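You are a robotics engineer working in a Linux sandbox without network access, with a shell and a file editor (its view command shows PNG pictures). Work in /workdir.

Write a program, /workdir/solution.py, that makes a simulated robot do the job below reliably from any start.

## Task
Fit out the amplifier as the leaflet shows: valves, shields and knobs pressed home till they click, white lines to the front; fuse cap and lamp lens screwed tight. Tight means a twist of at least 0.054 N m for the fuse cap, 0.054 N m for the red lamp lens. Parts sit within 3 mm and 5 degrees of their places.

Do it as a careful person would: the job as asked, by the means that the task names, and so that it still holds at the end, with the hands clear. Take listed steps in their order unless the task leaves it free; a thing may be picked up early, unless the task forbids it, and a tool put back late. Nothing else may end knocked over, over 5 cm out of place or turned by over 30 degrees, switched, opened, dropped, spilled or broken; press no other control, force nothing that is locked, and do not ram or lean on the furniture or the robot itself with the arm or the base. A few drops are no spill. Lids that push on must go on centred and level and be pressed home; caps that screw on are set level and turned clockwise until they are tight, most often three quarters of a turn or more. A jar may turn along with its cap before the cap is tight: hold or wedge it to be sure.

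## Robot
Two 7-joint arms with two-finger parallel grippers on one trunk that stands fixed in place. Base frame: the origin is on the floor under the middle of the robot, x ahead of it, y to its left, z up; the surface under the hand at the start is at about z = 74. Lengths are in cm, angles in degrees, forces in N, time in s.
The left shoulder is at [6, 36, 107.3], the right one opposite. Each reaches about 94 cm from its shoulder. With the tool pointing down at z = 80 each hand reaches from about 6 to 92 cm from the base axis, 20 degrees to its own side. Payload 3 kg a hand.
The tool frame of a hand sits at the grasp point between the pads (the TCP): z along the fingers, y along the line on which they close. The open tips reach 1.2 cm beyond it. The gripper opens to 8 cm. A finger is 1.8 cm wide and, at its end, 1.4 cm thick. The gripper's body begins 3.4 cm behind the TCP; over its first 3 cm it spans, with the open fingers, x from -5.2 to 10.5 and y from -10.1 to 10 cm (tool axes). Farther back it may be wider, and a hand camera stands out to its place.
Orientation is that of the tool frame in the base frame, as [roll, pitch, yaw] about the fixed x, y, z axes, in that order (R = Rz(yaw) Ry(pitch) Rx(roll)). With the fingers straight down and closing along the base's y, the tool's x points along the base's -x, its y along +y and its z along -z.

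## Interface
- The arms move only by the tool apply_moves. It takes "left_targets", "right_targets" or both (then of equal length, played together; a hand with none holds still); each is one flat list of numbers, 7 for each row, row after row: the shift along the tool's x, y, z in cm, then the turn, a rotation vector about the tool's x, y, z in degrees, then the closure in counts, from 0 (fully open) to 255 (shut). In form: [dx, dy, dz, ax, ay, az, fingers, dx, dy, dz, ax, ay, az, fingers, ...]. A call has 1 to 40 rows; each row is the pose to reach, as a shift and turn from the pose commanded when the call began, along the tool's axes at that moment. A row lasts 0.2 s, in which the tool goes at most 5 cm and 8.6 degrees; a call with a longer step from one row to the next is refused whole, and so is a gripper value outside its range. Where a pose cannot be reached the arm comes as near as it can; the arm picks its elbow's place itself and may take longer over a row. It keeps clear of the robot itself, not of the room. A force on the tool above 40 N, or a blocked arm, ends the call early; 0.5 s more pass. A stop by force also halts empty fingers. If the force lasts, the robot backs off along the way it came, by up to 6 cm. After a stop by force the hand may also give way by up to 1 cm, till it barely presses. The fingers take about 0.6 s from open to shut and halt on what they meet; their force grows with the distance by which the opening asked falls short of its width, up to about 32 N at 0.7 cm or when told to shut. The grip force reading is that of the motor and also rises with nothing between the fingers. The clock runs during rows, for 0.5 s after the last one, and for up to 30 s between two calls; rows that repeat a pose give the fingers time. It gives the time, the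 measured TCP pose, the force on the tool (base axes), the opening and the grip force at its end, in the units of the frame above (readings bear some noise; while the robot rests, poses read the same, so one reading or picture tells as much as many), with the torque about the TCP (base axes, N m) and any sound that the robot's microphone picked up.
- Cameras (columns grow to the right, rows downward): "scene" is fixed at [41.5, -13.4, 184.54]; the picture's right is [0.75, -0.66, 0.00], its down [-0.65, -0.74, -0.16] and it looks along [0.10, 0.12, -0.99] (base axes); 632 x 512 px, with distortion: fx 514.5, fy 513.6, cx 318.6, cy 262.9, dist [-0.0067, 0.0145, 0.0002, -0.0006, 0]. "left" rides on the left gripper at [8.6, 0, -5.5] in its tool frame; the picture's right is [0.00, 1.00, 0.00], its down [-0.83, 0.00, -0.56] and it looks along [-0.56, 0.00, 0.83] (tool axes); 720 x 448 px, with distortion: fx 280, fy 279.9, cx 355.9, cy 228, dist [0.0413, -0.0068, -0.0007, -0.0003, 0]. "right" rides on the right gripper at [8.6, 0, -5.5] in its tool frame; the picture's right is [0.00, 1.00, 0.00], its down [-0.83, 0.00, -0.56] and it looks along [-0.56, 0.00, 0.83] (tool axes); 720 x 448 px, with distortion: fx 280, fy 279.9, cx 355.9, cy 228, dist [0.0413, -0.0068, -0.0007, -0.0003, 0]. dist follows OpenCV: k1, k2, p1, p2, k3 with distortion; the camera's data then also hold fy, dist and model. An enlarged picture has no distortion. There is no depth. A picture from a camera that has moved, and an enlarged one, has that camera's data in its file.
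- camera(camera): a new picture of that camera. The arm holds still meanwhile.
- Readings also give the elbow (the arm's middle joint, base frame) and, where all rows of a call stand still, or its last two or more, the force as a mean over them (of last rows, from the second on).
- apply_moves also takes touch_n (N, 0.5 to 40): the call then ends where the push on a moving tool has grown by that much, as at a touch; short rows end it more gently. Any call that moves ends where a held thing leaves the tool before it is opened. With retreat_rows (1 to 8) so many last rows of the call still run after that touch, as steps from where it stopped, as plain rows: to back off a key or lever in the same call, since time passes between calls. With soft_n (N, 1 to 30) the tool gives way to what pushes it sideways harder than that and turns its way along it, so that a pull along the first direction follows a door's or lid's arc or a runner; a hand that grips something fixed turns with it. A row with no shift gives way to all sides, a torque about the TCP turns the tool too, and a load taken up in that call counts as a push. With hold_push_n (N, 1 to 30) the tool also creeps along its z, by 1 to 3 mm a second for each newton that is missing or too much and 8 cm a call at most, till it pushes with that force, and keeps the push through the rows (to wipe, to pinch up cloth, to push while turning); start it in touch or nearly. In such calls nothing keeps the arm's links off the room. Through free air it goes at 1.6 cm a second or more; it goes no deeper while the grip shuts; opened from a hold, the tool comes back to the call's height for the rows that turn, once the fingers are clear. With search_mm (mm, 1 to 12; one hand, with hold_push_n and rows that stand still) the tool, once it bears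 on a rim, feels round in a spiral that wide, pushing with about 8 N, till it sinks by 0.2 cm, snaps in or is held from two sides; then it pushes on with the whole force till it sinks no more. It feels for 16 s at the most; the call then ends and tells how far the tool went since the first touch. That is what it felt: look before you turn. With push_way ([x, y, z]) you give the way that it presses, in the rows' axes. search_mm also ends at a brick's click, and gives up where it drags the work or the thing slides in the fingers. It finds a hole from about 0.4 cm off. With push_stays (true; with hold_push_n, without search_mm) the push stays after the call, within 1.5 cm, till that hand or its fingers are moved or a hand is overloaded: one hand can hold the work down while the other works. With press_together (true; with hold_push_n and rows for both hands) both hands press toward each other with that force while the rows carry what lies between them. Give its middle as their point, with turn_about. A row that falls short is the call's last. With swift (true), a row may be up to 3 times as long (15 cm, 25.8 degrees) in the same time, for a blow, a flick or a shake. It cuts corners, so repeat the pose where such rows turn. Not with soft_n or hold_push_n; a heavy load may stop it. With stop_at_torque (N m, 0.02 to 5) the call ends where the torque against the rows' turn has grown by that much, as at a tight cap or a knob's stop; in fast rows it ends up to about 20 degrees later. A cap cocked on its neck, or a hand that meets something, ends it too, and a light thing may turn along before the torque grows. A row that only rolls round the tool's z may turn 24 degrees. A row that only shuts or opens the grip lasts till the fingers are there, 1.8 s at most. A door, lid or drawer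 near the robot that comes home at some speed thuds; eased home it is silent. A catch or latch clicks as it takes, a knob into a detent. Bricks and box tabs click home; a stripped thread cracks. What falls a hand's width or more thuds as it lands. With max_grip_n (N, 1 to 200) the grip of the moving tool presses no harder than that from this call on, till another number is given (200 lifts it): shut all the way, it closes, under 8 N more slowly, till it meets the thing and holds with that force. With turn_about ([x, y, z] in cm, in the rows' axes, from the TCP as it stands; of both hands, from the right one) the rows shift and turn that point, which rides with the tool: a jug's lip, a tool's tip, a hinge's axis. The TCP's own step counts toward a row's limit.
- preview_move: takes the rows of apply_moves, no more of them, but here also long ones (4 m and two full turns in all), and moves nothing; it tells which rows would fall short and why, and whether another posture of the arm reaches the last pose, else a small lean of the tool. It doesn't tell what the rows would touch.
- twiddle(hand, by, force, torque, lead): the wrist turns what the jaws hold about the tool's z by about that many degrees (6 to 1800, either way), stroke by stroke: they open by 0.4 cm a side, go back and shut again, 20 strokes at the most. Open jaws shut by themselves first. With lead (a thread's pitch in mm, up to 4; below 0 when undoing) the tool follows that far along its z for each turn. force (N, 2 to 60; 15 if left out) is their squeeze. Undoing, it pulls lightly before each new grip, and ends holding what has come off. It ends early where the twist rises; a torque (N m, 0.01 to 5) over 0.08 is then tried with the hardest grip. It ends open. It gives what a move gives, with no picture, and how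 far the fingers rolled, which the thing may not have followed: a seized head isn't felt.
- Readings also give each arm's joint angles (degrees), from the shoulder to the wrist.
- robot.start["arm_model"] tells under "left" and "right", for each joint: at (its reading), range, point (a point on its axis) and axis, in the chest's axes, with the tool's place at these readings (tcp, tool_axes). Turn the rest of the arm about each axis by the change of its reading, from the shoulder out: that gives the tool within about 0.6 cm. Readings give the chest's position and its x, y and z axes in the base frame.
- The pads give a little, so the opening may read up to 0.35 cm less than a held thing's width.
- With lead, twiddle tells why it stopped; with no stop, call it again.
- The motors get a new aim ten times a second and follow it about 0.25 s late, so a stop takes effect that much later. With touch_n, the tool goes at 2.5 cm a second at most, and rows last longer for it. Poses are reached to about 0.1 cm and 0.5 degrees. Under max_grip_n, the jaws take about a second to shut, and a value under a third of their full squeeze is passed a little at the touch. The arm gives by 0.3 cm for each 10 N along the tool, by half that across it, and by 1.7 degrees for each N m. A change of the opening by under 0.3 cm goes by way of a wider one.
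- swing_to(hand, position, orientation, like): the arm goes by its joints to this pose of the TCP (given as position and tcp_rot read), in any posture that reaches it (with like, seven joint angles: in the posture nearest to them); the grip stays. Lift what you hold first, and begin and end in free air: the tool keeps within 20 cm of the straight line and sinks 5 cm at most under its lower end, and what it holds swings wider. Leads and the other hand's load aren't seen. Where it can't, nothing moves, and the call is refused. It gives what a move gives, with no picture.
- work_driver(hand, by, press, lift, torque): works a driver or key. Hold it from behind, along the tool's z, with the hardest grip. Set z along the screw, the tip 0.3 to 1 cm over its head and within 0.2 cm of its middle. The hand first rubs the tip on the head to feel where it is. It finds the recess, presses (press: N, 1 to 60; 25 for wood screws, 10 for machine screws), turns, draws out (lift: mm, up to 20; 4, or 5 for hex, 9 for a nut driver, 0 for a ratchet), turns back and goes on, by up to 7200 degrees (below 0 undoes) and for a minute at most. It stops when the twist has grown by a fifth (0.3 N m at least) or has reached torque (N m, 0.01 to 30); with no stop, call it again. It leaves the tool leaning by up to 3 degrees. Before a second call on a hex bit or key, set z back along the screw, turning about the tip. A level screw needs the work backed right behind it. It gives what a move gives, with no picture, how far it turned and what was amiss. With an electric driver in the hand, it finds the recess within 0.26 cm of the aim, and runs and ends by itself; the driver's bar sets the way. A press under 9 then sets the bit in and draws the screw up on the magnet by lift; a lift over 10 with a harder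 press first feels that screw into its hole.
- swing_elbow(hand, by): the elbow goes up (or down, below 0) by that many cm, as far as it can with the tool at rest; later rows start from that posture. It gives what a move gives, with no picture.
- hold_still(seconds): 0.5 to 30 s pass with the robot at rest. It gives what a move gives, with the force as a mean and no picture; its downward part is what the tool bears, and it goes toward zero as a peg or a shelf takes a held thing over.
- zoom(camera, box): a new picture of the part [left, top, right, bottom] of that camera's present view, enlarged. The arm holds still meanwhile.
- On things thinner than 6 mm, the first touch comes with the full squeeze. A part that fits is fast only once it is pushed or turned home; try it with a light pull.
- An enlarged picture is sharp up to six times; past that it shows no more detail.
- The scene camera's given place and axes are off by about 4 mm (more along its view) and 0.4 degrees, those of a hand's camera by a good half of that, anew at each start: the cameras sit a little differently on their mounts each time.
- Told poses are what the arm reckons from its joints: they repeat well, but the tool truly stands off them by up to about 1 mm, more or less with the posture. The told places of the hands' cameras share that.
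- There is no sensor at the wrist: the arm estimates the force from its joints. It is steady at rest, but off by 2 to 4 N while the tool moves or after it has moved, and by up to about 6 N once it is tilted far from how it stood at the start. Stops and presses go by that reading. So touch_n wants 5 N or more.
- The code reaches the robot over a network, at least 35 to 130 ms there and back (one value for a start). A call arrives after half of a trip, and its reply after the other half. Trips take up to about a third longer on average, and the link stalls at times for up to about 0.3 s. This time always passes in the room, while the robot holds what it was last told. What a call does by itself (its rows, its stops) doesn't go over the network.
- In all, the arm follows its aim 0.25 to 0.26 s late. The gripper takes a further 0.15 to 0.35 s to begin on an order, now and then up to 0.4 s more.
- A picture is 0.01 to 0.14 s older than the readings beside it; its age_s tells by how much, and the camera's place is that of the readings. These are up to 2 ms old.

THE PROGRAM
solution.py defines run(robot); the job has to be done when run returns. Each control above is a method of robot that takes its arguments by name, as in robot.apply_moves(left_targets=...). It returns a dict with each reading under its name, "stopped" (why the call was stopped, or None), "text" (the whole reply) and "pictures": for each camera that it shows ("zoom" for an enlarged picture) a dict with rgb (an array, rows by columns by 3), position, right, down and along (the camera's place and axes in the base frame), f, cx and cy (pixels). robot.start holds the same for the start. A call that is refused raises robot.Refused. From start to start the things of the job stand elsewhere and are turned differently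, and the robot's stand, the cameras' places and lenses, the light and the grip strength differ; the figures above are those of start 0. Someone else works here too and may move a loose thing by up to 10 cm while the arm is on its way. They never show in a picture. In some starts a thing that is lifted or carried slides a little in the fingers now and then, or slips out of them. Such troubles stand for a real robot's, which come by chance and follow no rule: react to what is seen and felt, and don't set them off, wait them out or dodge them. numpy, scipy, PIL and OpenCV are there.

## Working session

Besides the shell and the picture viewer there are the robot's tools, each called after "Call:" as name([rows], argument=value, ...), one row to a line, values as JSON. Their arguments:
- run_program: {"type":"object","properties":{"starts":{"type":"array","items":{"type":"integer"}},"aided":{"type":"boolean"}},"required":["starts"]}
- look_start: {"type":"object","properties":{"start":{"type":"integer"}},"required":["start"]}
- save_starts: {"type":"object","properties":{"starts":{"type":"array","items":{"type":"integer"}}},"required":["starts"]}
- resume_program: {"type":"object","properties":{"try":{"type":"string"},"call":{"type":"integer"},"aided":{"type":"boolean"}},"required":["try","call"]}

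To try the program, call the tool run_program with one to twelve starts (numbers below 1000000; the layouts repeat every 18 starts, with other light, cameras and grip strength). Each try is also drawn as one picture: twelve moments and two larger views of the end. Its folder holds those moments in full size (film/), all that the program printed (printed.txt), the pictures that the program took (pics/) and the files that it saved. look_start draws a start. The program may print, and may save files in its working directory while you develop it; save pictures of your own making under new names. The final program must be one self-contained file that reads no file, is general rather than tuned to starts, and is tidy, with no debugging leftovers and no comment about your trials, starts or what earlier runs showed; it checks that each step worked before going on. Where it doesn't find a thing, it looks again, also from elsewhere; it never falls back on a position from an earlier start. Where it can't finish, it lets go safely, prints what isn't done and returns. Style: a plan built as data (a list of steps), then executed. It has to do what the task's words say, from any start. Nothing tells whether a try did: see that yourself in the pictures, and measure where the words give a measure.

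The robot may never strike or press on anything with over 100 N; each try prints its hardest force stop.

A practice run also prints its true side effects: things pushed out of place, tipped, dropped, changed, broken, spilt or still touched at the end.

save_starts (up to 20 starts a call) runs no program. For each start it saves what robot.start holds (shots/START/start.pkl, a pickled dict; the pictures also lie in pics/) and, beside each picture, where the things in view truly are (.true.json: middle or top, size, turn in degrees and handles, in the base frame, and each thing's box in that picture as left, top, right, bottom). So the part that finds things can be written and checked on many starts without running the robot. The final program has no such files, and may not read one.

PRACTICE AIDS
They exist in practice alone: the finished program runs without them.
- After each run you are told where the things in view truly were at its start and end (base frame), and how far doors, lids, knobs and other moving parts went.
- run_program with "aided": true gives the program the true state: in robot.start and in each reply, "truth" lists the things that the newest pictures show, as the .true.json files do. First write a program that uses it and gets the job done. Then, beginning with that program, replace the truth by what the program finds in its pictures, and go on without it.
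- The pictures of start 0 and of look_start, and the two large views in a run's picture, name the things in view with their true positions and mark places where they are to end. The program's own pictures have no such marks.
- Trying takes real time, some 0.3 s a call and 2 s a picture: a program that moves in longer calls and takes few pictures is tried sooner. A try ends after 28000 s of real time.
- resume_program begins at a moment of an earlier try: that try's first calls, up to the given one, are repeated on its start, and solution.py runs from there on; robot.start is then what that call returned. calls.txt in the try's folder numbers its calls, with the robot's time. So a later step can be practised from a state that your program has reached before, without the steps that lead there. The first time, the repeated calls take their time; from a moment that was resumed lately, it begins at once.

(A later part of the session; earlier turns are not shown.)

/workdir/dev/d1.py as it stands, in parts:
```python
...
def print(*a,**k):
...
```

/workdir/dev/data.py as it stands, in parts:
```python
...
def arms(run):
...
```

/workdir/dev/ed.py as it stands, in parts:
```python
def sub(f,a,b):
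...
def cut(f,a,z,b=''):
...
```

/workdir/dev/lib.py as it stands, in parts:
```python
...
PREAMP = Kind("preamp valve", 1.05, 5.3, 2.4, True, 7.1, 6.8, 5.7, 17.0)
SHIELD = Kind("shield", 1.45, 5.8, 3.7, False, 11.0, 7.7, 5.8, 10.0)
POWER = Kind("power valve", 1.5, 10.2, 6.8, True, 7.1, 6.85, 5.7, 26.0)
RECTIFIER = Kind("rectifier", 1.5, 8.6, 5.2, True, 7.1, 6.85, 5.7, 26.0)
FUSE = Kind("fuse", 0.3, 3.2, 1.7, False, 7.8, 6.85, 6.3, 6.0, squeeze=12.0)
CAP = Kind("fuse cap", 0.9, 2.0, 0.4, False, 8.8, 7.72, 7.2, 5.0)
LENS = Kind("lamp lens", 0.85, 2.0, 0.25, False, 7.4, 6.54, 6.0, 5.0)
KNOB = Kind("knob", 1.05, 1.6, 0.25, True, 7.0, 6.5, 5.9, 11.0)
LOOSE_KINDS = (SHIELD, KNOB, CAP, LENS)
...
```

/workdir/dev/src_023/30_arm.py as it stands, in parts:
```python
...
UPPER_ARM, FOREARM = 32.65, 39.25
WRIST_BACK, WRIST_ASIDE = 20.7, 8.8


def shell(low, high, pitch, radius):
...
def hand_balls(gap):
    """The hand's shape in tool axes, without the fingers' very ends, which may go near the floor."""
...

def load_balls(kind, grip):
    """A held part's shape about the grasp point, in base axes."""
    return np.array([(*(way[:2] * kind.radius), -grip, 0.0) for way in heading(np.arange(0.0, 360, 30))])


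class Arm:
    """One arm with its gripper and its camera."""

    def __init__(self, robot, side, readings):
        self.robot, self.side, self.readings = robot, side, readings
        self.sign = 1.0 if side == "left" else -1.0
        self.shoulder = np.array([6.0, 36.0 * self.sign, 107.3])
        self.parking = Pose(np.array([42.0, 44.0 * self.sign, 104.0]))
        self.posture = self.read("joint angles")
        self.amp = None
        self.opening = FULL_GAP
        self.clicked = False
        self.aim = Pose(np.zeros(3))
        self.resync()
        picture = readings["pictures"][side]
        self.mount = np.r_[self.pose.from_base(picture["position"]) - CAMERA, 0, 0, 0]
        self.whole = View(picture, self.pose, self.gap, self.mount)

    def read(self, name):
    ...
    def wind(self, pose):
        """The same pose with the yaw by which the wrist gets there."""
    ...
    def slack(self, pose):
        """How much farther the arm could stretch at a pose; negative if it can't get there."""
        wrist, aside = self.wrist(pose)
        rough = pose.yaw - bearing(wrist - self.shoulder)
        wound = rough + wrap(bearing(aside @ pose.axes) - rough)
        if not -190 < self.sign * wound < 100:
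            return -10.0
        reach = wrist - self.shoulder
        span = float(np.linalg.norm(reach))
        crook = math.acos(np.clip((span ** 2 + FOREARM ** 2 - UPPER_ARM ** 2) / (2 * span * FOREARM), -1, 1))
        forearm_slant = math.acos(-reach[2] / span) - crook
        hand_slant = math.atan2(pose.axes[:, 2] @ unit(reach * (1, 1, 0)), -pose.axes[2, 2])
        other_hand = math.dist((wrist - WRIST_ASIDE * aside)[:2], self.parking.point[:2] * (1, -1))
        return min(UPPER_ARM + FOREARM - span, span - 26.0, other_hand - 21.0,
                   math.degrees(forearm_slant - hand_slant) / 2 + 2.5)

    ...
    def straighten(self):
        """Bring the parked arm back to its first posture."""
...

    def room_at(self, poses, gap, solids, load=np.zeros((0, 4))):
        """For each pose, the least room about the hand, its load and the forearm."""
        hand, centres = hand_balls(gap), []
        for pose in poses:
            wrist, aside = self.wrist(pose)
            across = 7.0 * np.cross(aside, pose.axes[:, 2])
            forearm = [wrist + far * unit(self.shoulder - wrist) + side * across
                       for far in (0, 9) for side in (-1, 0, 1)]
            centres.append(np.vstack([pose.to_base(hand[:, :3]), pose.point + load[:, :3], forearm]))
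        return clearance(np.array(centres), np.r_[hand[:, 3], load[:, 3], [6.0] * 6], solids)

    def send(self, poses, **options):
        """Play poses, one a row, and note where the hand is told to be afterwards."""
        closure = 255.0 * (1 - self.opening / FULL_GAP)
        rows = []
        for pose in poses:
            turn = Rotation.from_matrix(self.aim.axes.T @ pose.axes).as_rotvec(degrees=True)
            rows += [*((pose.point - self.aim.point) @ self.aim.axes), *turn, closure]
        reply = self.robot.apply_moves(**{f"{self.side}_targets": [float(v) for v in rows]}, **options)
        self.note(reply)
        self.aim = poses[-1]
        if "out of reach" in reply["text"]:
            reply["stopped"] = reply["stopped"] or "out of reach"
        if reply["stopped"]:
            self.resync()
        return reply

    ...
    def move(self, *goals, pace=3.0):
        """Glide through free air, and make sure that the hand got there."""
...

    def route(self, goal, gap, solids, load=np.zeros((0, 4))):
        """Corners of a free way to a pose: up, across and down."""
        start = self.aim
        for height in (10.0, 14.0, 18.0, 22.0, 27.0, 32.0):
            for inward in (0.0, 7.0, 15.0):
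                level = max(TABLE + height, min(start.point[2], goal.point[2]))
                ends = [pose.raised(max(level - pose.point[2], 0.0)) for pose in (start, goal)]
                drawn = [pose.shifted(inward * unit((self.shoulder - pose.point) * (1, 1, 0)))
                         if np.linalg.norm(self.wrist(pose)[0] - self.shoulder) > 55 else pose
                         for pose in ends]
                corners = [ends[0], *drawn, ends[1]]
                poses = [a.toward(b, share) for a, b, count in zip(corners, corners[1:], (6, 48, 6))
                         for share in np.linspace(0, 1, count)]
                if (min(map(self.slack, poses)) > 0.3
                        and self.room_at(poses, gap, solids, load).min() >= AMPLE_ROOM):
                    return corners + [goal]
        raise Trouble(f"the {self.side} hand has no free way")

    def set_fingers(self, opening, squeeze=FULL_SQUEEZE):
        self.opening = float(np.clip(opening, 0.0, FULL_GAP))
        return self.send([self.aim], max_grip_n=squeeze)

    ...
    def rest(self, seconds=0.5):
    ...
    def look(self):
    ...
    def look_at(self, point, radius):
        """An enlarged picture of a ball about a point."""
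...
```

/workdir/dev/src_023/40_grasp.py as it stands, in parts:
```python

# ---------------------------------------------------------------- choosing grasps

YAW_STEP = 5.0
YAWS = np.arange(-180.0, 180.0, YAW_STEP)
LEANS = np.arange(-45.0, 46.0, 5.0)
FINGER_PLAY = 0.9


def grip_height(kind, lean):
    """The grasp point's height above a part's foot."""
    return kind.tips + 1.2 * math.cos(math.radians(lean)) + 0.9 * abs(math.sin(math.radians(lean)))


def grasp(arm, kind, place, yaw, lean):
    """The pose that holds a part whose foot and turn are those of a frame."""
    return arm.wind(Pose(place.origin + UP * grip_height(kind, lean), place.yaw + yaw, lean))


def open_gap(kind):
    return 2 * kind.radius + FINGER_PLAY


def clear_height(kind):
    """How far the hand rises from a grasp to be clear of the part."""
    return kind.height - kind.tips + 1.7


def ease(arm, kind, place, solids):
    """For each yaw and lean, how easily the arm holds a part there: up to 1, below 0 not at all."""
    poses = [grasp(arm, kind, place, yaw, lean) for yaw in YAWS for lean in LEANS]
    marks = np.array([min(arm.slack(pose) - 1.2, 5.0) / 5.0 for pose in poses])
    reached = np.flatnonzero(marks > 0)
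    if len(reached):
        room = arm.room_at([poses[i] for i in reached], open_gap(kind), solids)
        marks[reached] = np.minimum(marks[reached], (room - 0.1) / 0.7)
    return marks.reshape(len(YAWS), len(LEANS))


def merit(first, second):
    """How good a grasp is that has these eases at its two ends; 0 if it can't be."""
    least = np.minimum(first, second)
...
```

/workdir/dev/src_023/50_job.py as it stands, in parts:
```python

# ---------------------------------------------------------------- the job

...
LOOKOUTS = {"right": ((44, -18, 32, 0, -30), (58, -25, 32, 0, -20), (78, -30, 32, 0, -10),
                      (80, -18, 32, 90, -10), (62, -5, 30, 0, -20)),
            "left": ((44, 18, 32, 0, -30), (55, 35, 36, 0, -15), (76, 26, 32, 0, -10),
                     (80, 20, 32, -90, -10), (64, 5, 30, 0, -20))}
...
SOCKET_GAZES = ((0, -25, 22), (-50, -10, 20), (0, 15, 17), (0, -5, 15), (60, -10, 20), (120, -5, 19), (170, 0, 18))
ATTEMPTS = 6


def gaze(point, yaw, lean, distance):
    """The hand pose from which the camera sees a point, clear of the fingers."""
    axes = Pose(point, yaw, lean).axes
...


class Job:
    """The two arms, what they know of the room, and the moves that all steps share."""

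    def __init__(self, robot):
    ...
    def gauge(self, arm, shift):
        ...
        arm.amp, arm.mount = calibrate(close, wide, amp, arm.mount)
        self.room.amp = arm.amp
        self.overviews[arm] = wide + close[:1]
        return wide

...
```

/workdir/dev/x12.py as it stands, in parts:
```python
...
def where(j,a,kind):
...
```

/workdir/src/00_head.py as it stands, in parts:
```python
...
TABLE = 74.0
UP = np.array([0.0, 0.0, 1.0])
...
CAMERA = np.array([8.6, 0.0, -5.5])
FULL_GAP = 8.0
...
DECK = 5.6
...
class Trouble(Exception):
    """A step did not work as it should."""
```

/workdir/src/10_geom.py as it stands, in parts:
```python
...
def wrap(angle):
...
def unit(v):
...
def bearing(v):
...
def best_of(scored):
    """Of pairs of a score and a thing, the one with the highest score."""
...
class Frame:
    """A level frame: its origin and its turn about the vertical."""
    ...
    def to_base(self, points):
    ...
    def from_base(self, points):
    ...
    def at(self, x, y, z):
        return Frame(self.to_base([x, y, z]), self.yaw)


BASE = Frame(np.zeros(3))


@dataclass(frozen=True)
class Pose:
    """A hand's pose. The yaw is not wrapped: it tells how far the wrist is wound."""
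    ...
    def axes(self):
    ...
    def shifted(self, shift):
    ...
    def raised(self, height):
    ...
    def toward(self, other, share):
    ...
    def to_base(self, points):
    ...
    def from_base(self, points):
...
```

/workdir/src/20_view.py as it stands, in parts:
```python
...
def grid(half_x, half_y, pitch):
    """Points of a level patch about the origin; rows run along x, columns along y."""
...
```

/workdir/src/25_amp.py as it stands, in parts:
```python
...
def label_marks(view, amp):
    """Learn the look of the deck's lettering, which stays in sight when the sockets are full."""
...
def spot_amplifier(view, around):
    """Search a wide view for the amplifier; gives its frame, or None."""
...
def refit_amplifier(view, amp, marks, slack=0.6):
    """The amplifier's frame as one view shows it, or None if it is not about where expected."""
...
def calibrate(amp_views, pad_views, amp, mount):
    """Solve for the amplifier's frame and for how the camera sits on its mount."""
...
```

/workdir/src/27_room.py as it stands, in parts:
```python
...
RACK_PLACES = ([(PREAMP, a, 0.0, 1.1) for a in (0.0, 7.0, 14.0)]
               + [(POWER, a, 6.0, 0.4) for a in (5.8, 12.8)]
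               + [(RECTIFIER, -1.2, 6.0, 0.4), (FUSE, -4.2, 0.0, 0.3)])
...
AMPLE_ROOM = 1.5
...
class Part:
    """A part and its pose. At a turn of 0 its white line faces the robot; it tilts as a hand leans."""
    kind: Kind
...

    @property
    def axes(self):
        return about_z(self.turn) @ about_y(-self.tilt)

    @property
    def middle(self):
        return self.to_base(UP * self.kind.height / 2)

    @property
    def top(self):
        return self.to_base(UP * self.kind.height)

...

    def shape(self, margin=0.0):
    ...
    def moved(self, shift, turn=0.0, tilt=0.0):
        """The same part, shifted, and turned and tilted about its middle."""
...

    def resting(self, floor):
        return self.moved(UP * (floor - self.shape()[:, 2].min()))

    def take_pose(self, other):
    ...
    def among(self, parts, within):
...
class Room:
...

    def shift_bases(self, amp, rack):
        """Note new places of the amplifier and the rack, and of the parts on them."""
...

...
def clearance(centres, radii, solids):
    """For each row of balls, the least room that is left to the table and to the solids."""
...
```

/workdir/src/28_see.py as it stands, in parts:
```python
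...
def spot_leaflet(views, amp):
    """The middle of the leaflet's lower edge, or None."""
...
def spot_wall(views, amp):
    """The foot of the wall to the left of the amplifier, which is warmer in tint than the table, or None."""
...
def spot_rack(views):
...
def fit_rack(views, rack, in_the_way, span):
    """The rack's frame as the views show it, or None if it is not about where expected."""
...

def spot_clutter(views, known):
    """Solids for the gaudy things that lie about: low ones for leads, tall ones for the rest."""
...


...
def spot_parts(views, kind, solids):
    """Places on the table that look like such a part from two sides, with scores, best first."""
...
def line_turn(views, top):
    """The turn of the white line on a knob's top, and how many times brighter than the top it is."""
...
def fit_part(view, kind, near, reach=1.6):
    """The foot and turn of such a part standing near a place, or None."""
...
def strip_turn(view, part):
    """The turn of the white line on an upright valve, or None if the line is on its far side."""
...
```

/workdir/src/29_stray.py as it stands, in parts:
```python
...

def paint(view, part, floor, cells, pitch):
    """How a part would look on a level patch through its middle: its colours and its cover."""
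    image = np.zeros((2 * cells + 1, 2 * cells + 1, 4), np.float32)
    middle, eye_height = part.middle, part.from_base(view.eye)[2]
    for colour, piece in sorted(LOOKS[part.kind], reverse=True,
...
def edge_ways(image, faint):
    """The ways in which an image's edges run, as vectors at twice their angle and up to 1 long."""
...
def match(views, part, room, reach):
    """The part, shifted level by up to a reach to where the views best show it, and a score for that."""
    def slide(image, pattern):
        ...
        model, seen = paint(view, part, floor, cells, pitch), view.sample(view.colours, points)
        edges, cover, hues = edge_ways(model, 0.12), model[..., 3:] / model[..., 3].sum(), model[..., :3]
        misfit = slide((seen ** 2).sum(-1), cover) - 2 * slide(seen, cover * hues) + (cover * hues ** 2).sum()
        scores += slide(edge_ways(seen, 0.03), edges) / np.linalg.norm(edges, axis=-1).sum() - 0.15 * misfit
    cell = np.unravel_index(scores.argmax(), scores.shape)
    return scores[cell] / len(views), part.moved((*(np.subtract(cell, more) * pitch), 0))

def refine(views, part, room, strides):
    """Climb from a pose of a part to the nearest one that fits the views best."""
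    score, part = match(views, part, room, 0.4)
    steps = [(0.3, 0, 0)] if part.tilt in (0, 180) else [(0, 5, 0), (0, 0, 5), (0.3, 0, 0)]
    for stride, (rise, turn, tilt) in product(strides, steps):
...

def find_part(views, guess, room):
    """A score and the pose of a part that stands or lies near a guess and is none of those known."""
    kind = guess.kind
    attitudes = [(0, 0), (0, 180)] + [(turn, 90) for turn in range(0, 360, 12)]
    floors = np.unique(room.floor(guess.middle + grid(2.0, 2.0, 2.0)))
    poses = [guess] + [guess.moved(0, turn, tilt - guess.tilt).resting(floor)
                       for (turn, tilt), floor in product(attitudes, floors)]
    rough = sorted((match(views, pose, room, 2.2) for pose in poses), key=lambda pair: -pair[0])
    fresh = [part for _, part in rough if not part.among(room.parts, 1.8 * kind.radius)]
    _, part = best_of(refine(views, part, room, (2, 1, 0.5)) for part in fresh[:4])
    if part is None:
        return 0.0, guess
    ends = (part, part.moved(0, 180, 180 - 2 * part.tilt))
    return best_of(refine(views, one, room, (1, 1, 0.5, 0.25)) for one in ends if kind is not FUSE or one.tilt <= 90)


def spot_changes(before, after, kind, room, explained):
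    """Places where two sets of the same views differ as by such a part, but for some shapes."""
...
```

```bash
cd /workdir/dev && python3 - <<'E'
from ed import *
sub('src/29_stray.py','''}


def paint''','''}
# How well each kind matches its looks where it is plainly seen.
PLAIN_MATCH = {PREAMP: 0.37, POWER: 0.43, RECTIFIER: 0.44, SHIELD: 0.49, FUSE: 0.57, CAP: 0.68, LENS: 0.58, KNOB: 0.6}


def paint''')
sub('src/29_stray.py','''        scores += slide(edge_ways(seen, 0.03), edges) / np.linalg.norm(edges, axis=-1).sum() - 0.15 * misfit
    cell = np.unravel_index(scores.argmax(), scores.shape)
    return scores[cell] / len(views), part''','''        scores += slide(edge_ways(seen, 0.03), edges) / (np.linalg.norm(edges, axis=-1).sum() + 1) - 0.15 * misfit
    cell = np.unravel_index(scores.argmax(), scores.shape)
    return scores[cell] / len(views) / PLAIN_MATCH[kind], part''')
sub('src/29_stray.py','model[..., 3:] / model[..., 3].sum()','model[..., 3:] / (model[..., 3].sum() + 1)')
sub('src/29_stray.py','"""The part, shifted level by up to a reach to where the views best show it, and a score for that."""','"""A score, about 1 for a plain sight, and the part shifted level to where the views show it best."""')
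cut('src/29_stray.py','def find_part','def spot_changes','''def find_part(views, guess, room):
    """A score and the pose of a part that stands or lies near a guess and is none of those known."""
    def likeliest(scored, count):
        ranked = sorted(scored, key=lambda pair: -pair[0])
        return list(islice((pair for pair in ranked if room.admits(pair[1])), count))

    attitudes = [(0, 0), (0, 180)] + [(turn, 90) for turn in range(0, 360, 12)]
    floors = np.unique(room.floor(guess.middle + grid(2.0, 2.0, 2.0)))
    poses = [guess] + [guess.moved(0, turn, tilt - guess.tilt).resting(floor)
                       for (turn, tilt), floor in product(attitudes, floors)]
    rough = likeliest((match(views, pose, room, 2.2) for pose in poses), 4)
    better = likeliest((refine(views, part, room, (2, 1, 0.5)) for _, part in rough), 1)
    return best_of(likeliest((refine(views, either, room, (1, 1, 0.5, 0.25))
                              for _, part in better for either in (part, part.reversed())), 1))


''')
sub('src/29_stray.py','[(0.3, 0, 0)] if part.tilt in (0, 180) else [(0, 5, 0), (0, 0, 5), (0.3, 0, 0)]','[(0, 5, 0), (0, 0, 5), (0.3, 0, 0)] if part.lying else [(0.3, 0, 0)]')
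sub('src/27_room.py','''    @property
    def solid(self):''','''    @property
    def upright(self):
        return self.tilt < 1

    @property
    def lying(self):
        return 30 < self.tilt < 150

    @property
    def solid(self):''')
sub('src/27_room.py','''    def resting(self''','''    def reversed(self):
        return self.moved(0, 180, 180 - 2 * self.tilt)

    def resting(self''')
sub('src/27_room.py','''    def shift_bases(''','''    def admits(self, part):
        """Whether a further part can be at a pose."""
        top = part.solid.frame.origin
        return not part.among(self.parts, 1.8 * part.kind.radius) and all(s.distance(top) > 0 for s in self.solids())

    def shift_bases(''')

# ---- arm
cut('src/30_arm.py','def load_balls','class Arm')
sub('src/30_arm.py','[42.0, 44.0 * self.sign, 104.0]','[40.0, 31.0 * self.sign, 104.0]')
sub('src/30_arm.py','''        wound = rough + wrap(bearing(aside @ pose.axes) - rough)
        if not -190 < self.sign * wound < 100:
            return -10.0
''','''        wound = self.sign * (rough + wrap(bearing(aside @ pose.axes) - rough))
''')
cut('src/30_arm.py','        other_hand = math','    @property\n    def contorted','''        other_hand = min(math.dist(point[:2], self.parking.point[:2] * (1, -1))
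                         for point in (pose.point, wrist - WRIST_ASIDE * aside))
        return min(UPPER_ARM + FOREARM - span, span - 26.0, other_hand - 22.0, (148 - abs(wound + 45)) / 2,
                   math.degrees(forearm_slant - hand_slant) / 2 + 2.5)

''')
cut('src/30_arm.py','    def room_at','    def send','''    def room_at(self, poses, gap, solids, load=NO_LOAD):
        """For each pose, the least room about the hand, its load (points in tool axes) and the forearm."""
        hand, centres = np.vstack([hand_balls(gap), np.c_[load, np.zeros(len(load))]]), []
        for pose in poses:
            wrist, aside = self.wrist(pose)
            across = 7.0 * np.cross(aside, pose.axes[:, 2])
            forearm = [wrist + far * unit(self.shoulder - wrist) + side * across
                       for far in (0, 9) for side in (-1, 0, 1)]
            centres.append(np.vstack([pose.to_base(hand[:, :3]), forearm]))
        return clearance(np.array(centres), np.r_[hand[:, 3], [6.0] * 6], solids)

    def ease(self, poses, gap, solids):
        """For each pose, how easily the arm takes it: up to 1, below 0 not at all."""
        marks = np.array([min(self.slack(pose) - 1.2, 5.0) / 5.0 for pose in poses])
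        reached = np.flatnonzero(marks > 0)
        if len(reached):
            room = self.room_at([poses[i] for i in reached], gap, solids)
            marks[reached] = np.minimum(marks[reached], (room - 0.1) / 0.7)
        return marks

''')
sub('src/30_arm.py','WRIST_BACK, WRIST_ASIDE = 20.7, 8.8\n','WRIST_BACK, WRIST_ASIDE = 20.7, 8.8\nNO_LOAD = np.zeros((0, 3))\n')
cut('src/30_arm.py','    def route','    def set_fingers','''    def route(self, goal, gap, solids, load=NO_LOAD):
        """Corners of a free way to a pose: up, across (drawn in or upright, if need be) and down."""
        def drawn(pose, inward, upright):
            if np.linalg.norm(self.wrist(pose)[0] - self.shoulder) > 55:
                pose = pose.shifted(inward * unit((self.shoulder - pose.point) * (1, 1, 0)))
            return replace(pose, lean=0.0) if upright else pose

        start, ways = self.aim, []
        for upright, height, inward in product((False, True), (10, 14, 18, 22, 27, 32), (0, 7, 15)):
            level = max(TABLE + height, min(start.point[2], goal.point[2]))
            up, over = (pose.raised(max(level - pose.point[2], 0.0)) for pose in (start, goal))
            corners = [up, drawn(up, inward, upright), drawn(over, inward, upright), over]
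            poses = [a.toward(b, share) for a, b, count in zip(corners, corners[1:], (9, 48, 9))
                     for share in np.linspace(0, 1, count)]
            if self.room_at(poses, gap, solids, load).min() >= AMPLE_ROOM:
                ways.append((min(map(self.slack, poses)), corners + [goal]))
                if ways[-1][0] > 0.3:
                    break
        slack, corners = best_of(ways)
        if corners is None or slack < -4.0:
            raise Trouble(f"the {self.side} hand has no free way")
        return corners

''')

open('/workdir/src/40_grasp.py','w').write('''

# ---------------------------------------------------------------- choosing grasps

YAW_STEP = 5.0
YAWS = np.arange(-180.0, 180.0, YAW_STEP)
LEANS = np.arange(-45.0, 46.0, 5.0)
TIPPING_LEANS = np.arange(-60.0, 61.0, 5.0)
FINGER_PLAY = 0.9


def tip_depth(lean):
    """How far the fingertips reach below the grasp point."""
    return 1.2 * math.cos(math.radians(lean)) + 0.9 * abs(math.sin(math.radians(lean)))


def grasp(arm, part, yaw, lean):
    """The pose that holds an upright part; the yaw counts from the part's turn."""
    return arm.wind(Pose(part.foot + UP * (part.kind.tips + tip_depth(lean)), part.turn + yaw, lean))


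def open_gap(kind):
    return 2 * kind.radius + FINGER_PLAY


def clear_height(pose, part):
    """How far the hand rises from a grasp to be clear of the part."""
    return part.shape()[:, 2].max() + 1.7 + tip_depth(pose.lean) - pose.point[2]


def grasp_ease(arm, part, solids):
    """For each yaw and lean, how easily the arm holds an upright part."""
    poses = [grasp(arm, part, yaw, lean) for yaw, lean in product(YAWS, LEANS)]
    return arm.ease(poses, open_gap(part.kind), solids).reshape(len(YAWS), len(LEANS))


def merit(first, second, lean):
    """How good a grasp is that has these eases at its two ends; 0 if it can't be."""
    least = np.minimum(first, second)
    worth = 1 + np.sqrt(np.maximum(least, 0)) + 0.15 * (first + second) - 0.011 * np.abs(lean)
    return np.where(least > 0, worth, 0.0)


def easiest(marks):
    """For each lean, the index of the easiest yaw; of equals, the one that faces the front."""
    return np.argmax(marks - 0.0004 * np.abs(YAWS)[:, None], 0)


def sweeps(marks):
    """For each yaw and lean, how far the hand can turn clockwise from there with room to spare."""
    free = marks > 0.25
    going, sweep = free.copy(), np.zeros(marks.shape)
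    for step in range(1, 25):
        going &= np.roll(free, step, 0)
        sweep += YAW_STEP * going
    return sweep


@dataclass
class Carry:
    """One grasp of a part: the arm's poses at its two ends, and the part as it is to be left."""
    arm: Arm
    part: Part
    pick: Pose
    place: Pose
    goal: Part
    opening: float
    merit: float
    sweep: float = 0.0      # how far the hand can turn the part clockwise at its goal


def best_carry(carries):
    return best_of((carry.merit, carry) for carry in carries if carry and carry.merit > 0)[1]


def plain_carry(arm, part, goal, room, turning=False):
    """The best way to bring an upright part to a goal."""
    kind, solids = part.kind, room.solids(part)
    here, there = grasp_ease(arm, part, solids), grasp_ease(arm, goal, solids)
    sweep = sweeps(there)
    if turning:
        there = np.minimum(there, (sweep - 25) / 40)
    first, second = [easiest(merit(here, there, LEANS))] * 2 if kind.keyed else (easiest(here), easiest(there))
    columns = np.arange(len(LEANS))
    merits = merit(here[first, columns], there[second, columns], LEANS)
    j = np.argmax(merits)
    return Carry(arm, part, grasp(arm, part, YAWS[first[j]], LEANS[j]), grasp(arm, goal, YAWS[second[j]], LEANS[j]),
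                 goal, open_gap(kind), merits[j], sweep[second[j], j])


def raking_carry(arm, part, goal, room):
    """A way to get an upright part out of an awkward place: one wide open finger rakes it into the hand."""
    kind, solids = part.kind, room.solids(part)
    limits = np.array([180.0, 45.0, 5.0, FULL_GAP / 2 - kind.radius - 0.35, 0.35, 0.45])
    lowest = -limits * (1, 1, 1, 1, 1, 0)
    dice = np.random.default_rng(0)

    def pose(yaw, lean, roll, aside, ahead, higher):
        point = Frame(part.foot, yaw).to_base([ahead, aside, kind.tips + tip_depth(lean) + higher + abs(roll) / 40])
        return arm.wind(Pose(point, yaw, lean, roll))

    tries = dice.uniform(lowest, limits, (5000, 6))
    for spread in 0.8 ** np.arange(14):
        poses = [pose(*values) for values in tries]
        marks = np.minimum(arm.room_at(poses, FULL_GAP, solids), [0.7 * arm.slack(p) - 0.2 for p in poses])
        order = np.argsort(np.abs(tries / limits) @ (0, 0.1, 0.05, 0.05, 0.05, 0.05) - np.minimum(marks, 0.6))
        pick, mark, best = poses[order[0]], marks[order[0]], tries[order[:25]]
        jitter = dice.normal(size=(300, 6)) * (10, 6, 3, 0.8, 0.2, 0.15) * spread
        tries = np.clip(np.vstack([best, np.repeat(best, 12, 0) + jitter]), lowest, limits)
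    yaw = YAWS[easiest(grasp_ease(arm, goal, solids))[np.argmin(np.abs(LEANS - pick.lean))]] + goal.turn
    hold = Frame(part.foot, pick.yaw).from_base(pick.point) * (1, 0, 1)
    place = arm.wind(Pose(Frame(goal.foot, yaw).to_base(hold), yaw, pick.lean))
    return Carry(arm, part, pick, place, replace(goal, turn=part.turn + yaw - pick.yaw), FULL_GAP, mark)


def tipping_holds(part, goal):
    """Grasps across a fallen part by which the hand tips it to a goal's tilt.

    Each is the grasp point in the part's axes, the yaw from its turn and the leans at both ends.
    """
    kind, body = part.kind, hand_balls(0.0)[:, :3]
    upper = kind.tips + tip_depth(45.0)
    if part.lying and goal.lying:
        points = [(rise * kind.radius, 0, share * kind.height) for share in (0.5, 0.35, 0.65) for rise in (0, 0.65)]
    else:
        points = [UP * (upper if part.lying else kind.height - upper)]
    for hold, side, lean in product(points, (1, -1), TIPPING_LEANS):
        yaw, leans = 90.0 - 90.0 * side, (lean, lean + side * (goal.tilt - part.tilt))
        for end, end_lean in zip((part, goal), leans):
            lowest = end.shape()[:, 2].min() + 0.1 + tip_depth(end_lean)
            hold = end.from_base(np.maximum(end.to_base(hold), (-np.inf, -np.inf, lowest)))
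        near = part.from_base(Pose(part.to_base(hold), part.turn + yaw, lean).to_base(body[body[:, 2] < -3.5]))
        touching = (np.hypot(*near.T[:2]) < kind.radius + 1.0) & (np.abs(2 * near[:, 2] - kind.height) < kind.height + 2)
        if abs(leans[1]) <= TIPPING_LEANS[-1] and not touching.any():
            yield hold, yaw, leans


def tipping_carry(arm, part, goal, room, turns=range(0, 360, 15)):
    """The best way to bring a fallen part to a goal, which may be turned by any of some angles."""
    gap, solids, carries = open_gap(part.kind), room.solids(part), []

    def easiest_end(end, turns, hold, yaw, lean):
        ends = [end.moved(0, turn) for turn in turns]
        poses = [arm.wind(Pose(one.to_base(hold), one.turn + yaw, lean)) for one in ends]
        return best_of(zip(arm.ease(poses, gap, solids), zip(poses, ends)))

    for hold, yaw, leans in tipping_holds(part, goal):
        first, (pick, _) = easiest_end(part, [0] if part.lying else range(0, 360, 30), hold, yaw, leans[0])
        if first > 0:
            second, (place, end) = easiest_end(goal, turns, hold, yaw, leans[1])
            carries.append(Carry(arm, part, pick, place, end, gap, float(merit(first, second, max(map(abs, leans))))))
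    return best_carry(carries)


def free_spots(room, part):
    """Places on the table, well apart and the roomiest first, at which a part can be set down."""
    points = room.amp.at(-8, -9, 0).to_base(grid(14, 33, 1.0)).reshape(-1, 3)
    space = np.min([solid.distance(points) - 0.8 * min(solid.frame.origin[2] - TABLE, 6.0)
                    for solid in room.solids(part)], 0)
    spots = []
    while len(spots) < 7 and space.max() > 1.5:
        spots.append(points[space.argmax()])
        space[np.linalg.norm(points - spots[-1], axis=1) < 10] = 0
    return spots


def resting_places(room, part, tilts, turns=(0,)):
    """The part at some tilts and turns on the free spots."""
    goals = [Part(part.kind, spot, room.amp.yaw).moved(0, turn, tilt).resting(spot[2])
             for spot, tilt, turn in product(free_spots(room, part), tilts, turns)]
    return [goal for goal in goals if not goal.lying
            or min(solid.distance(goal.middle - UP * goal.kind.radius) for solid in room.solids(part)) > goal.kind.height / 2 + 1]
''')

cut('src/50_job.py','ATTEMPTS = 6','def gaze','''# Shifts of the lookouts, for looking again from elsewhere.
LOOKOUT_SHIFTS = ((0, 0, 0), (-3, 4, -3), (-2, -5, 3))


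''')
cut('src/50_job.py','class Job',None,'''class Workplace:
    """The two arms, what they know of the room, and how they move and look about in it."""

    def __init__(self, robot):
        readings = dict(robot.start)
        self.arms = [Arm(robot, side, readings) for side in ("right", "left")]
        self.room = Room()
        self.held = None
        self.first_views = {}
        self.first_parts = []

    def travel(self, arm, pose, opening=None):
        """Bring one hand to a pose, with the other one out of its way; the fingers move up in the air."""
        for other in self.arms:
            if other is not arm:
                self.park(other)
        if self.held:
            load = self.held.place.from_base(self.held.goal.shape(0.3)[::3])
            arm.move(*arm.route(pose, arm.gap, self.room.solids(self.held.part), load))
            return
        if arm.contorted:
            self.park(arm)
        opening = opening or arm.opening
        corners = arm.route(pose, max(opening, arm.gap), self.room.solids())
        if opening > arm.opening:
            arm.move(corners.pop(0))
        arm.opening = opening
        arm.move(*corners)

    def park(self, arm):
        if np.linalg.norm(arm.aim.point - arm.parking.point) > 2.0:
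            arm.move(*arm.route(arm.parking, arm.gap, self.room.solids()))
            if abs(arm.read("joint angles")[2]) > 15 or arm.contorted:
                arm.straighten()

    def look_from(self, arm, pose):
        self.travel(arm, pose, FULL_GAP)
        arm.rest()
        return arm.look()

    def look_about(self, arm, shift):
        """Wide views of the arm's side of the table."""
        views = []
        for x, y, height, yaw, lean in LOOKOUTS[arm.side]:
            poses = [Pose(np.array([x + ahead, y, TABLE + height]) + shift, yaw, lean)
                     for ahead in sorted(range(-12, 13), key=abs)]
            views.append(self.look_from(arm, max(poses, key=lambda pose: min(arm.slack(pose), 0.6))))
        return views

    def vantages(self, arm, point, leans, without=None):
        """Poses all round from which an arm's camera sees a point; those in front of it come first."""
        poses, solids = [], self.room.solids(without)
        screens = [solid for solid in solids if solid.distance(point) > 0]
        for lean, yaw in product(leans, sorted(range(-180, 180, 20), key=abs)):
            for distance in (20.0, 26.0):
                pose = arm.wind(gaze(point, yaw, lean, distance))
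                ray = np.linspace(point, pose.to_base(CAMERA), 30)[2:]
                if (arm.slack(pose) > 1.0 and arm.room_at([pose], FULL_GAP, solids)[0] >= AMPLE_ROOM
                        and min(solid.distance(ray).min() for solid in screens) > 0):
                    poses.append(pose)
                    break
        return poses

    def gauge(self, arm, shift):
        """Let an arm find the amplifier and the seat of its own camera; gives its wide views."""
        room, wide, close = self.room, self.look_about(arm, shift), []
        amp = spot_amplifier(wide[-1], (68, 0))
        if amp is None:
            raise Trouble("the amplifier is not seen")
        room.amp = amp
        room.leaflet = room.leaflet or spot_leaflet(wide, amp)
        for yaw, lean, distance in SOCKET_GAZES:
            pose = gaze(amp.to_base([-2.0, 3.0 * arm.sign, DECK]), -arm.sign * yaw, lean, distance)
            pose = pose.raised(max(TABLE + 15.0 - pose.point[2], 0.0))
            if arm.slack(pose) > 1.0:
                close.append(self.look_from(arm, pose))
        arm.amp, arm.mount = calibrate(close, wide, amp, arm.mount)
        room.amp = arm.amp
        self.first_views[arm] = wide + close[:1]
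        return wide

    def survey(self, wanted):
        """Find everything on the table; what is missed is looked for again from elsewhere."""
        for shift in LOOKOUT_SHIFTS:
            try:
                self.room = room = Room()
                views = [view for arm in self.arms for view in self.gauge(arm, shift)]
                room.leaflet, room.wall = spot_leaflet(views, room.amp), spot_wall(views[-5:], room.amp)
                room.rack = locate_rack(views[-4:])
                if room.rack is None or room.leaflet is None:
                    raise Trouble("the rack or the leaflet is not seen")
                room.parts = racked_parts(room.rack)
                room.clutter = spot_clutter(views, room.solids())
                for kind in LOOSE_KINDS:
                    for _, foot in spot_parts(views, kind, room.solids())[:wanted.count(kind)]:
                        turn = line_turn(views, foot + UP * kind.height)[0] if kind.keyed else 0.0
                        room.parts.append(Part(kind, foot, turn))
                self.first_parts = [replace(part) for part in room.parts]
                return
            except Trouble as trouble:
                print(f"Looking again: {trouble}.")
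        raise Trouble("the things of the job were not found")

    def look_again(self):
        """Take the first views anew, and note it if the amplifier or the rack has been moved."""
        room, views = self.room, []
        for arm, first in self.first_views.items():
            views += [self.look_from(arm, view.hand) for view in first]
            amp = refit_amplifier(views[-1], arm.amp, arm.labels)
            if amp and amp.differs(arm.amp, 0.12):
                arm.amp = amp
        rack = locate_rack(views[-5:-1])
        room.shift_bases(self.arms[-1].amp, rack if rack and rack.differs(room.rack, 0.5) else room.rack)
        return views

    def suspects(self, kind, shift):
        """Poses at which a part that has strayed may be, with how much speaks for each, best first."""
        room, views = self.room, self.look_again()
        explained = [part.shape(0.4) for some, others in ((self.first_parts, room.parts), (room.parts, self.first_parts))
                     for part in some if not part.among(others, 0.4)]
        places = spot_changes(chain(*self.first_views.values()), views, kind, room, explained)
        if kind in LOOSE_KINDS:
            if any(shift):
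                views += [view for arm in reversed(self.arms) for view in self.look_about(arm, shift)]
            places += spot_parts(views, kind, room.solids())
        tried = []
        for score, point in sorted(places, key=lambda pair: -pair[0]):
            if all(math.dist(point[:2], other[:2]) > 1.5 for other in tried):
                tried.append(point)
                yield min(score, 1.0), Part(kind, point).resting(room.floor(point))

    def examine(self, guess):
        """Look at a guessed part from several sides; gives a score and the part that is seen there."""
        room, kind, leans = self.room, guess.kind, (10, 0, 25, -15, -25)
        point = guess.moved(0, 0, 90 - guess.tilt).resting(max(guess.shape()[:, 2].min(), room.floor(guess.middle))).middle
        arm, poses = max(((arm, self.vantages(arm, point, leans)) for arm in self.arms), key=lambda pair: len(pair[1]))
        chosen = []
        for pose in poses:
            if all(math.dist(pose.to_base(CAMERA), other.to_base(CAMERA)) > 13 for other in chosen):
                chosen.append(pose)
        views = []
        room.clutter.append(guess.solid)
        try:
            for pose in sorted(chosen[:4], key=lambda pose: pose.yaw):
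                self.travel(arm, pose, FULL_GAP)
                arm.rest()
                views.append(arm.look_at(point, 0.6 * kind.height + 2.5))
        finally:
            room.clutter.pop()
        score, part = find_part(views, guess, room) if views else (0.0, None)
        if part is None:
            return 0.0, None
        if kind is FUSE and part.tilt > 150:
            part = part.reversed()
        if abs(part.shape()[:, 2].min() - room.floor(part.middle)) < 0.5:
            part = part.resting(room.floor(part.middle))
        if part.upright:
            part.turn = line_turn(views, part.top)[0] if kind is KNOB else guess.turn
        return score, part

    def search(self, kind, hints, shift):
        """Find a part that has strayed: where it may well be, and else wherever something has changed."""
        found = []
        for suspicion, guess in islice(chain(((0.5, hint) for hint in hints), self.suspects(kind, shift)), 10):
            score, part = self.examine(guess)
            found.append((score + 0.3 * suspicion, part))
            if found[-1][0] > 0.97:
                break
        score, part = best_of(found)
        if score < 0.75:
            raise Trouble(f"no further {kind.name} is found")
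        self.room.parts.append(part)

    def sight_part(self, arm, part):
        """Make sure of an upright part's place as the hand above it sees it."""
        kind = part.kind
        if kind in LOOSE_KINDS and part.foot[2] < TABLE + 0.5:
            frame = fit_part(arm.look_at(part.top, 3.5), kind, part.foot)
            if frame is None:
                raise Trouble("it is not where it was seen")
            part.foot, part.turn = frame.origin, part.turn + wrap(frame.yaw - part.turn) * kind.keyed
        elif kind not in LOOSE_KINDS:
            score, seen = match([arm.look_at(part.middle, kind.height / 2 + 1.0)], part, self.room, 0.8)
            if score < 0.45:
                raise Trouble("it is not where it was seen")
            if score > 0.75 and math.dist(seen.foot, part.foot) > 0.35:
                part.take_pose(seen)

    def sight_turn(self, arm, part):
        """The turn of the white line of a part in its place; None if the line is on its far side."""
        point = part.top if part.kind is KNOB else part.foot + UP * 3.0
        poses = self.vantages(arm, point, (-5, -15) if part.kind is KNOB else (25, 15, 5), part)
        if not poses:
            raise Trouble("its white line can't be looked at")
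        self.travel(arm, min(poses, key=lambda pose: max(abs(wrap(pose.yaw)), 20)), FULL_GAP)
        arm.rest()
        view = arm.look_at(point, 3.0)
        if part.kind is not KNOB:
            return strip_turn(view, part)
        frame = fit_part(view, KNOB, part.foot, 0.5)
        if frame is None:
            raise Trouble("it is not seen in its place")
        return frame.yaw
''')
sub('src/50_job.py','''        room.amp = arm.amp
        self.first''','''        room.amp, arm.labels = arm.amp, label_marks(close[0], arm.amp)
        self.first''')
sub('src/50_job.py','-- the job','-- moving and looking about')
sub('src/30_arm.py','        self.amp = None\n','        self.amp = None         # the amplifier\'s frame as this arm finds it\n        self.labels = []\n')
sub('src/10_geom.py','''        return Frame(self.to_base([x, y, z]), self.yaw)
''','''        return Frame(self.to_base([x, y, z]), self.yaw)

    def differs(self, other, by):
        points = grid(10, 10, 10)
        return np.linalg.norm((self.to_base(points) - other.to_base(points))[..., :2], axis=-1).max() > by
''')
sub('src/28_see.py','def spot_clutter','''def racked_parts(rack):
    return [Part(kind, rack.to_base(place), rack.yaw) for kind, *place in RACK_PLACES]


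def locate_rack(views):
    """The rack's frame, or None."""
    rack = spot_rack(views)
    rack = rack and fit_rack(views, rack, [], 1.5)
    return rack and (fit_rack(views, rack, [part.shape(0.3) for part in racked_parts(rack)], 0.5) or rack)


def spot_clutter''')
E
```

```text
(no output)
```

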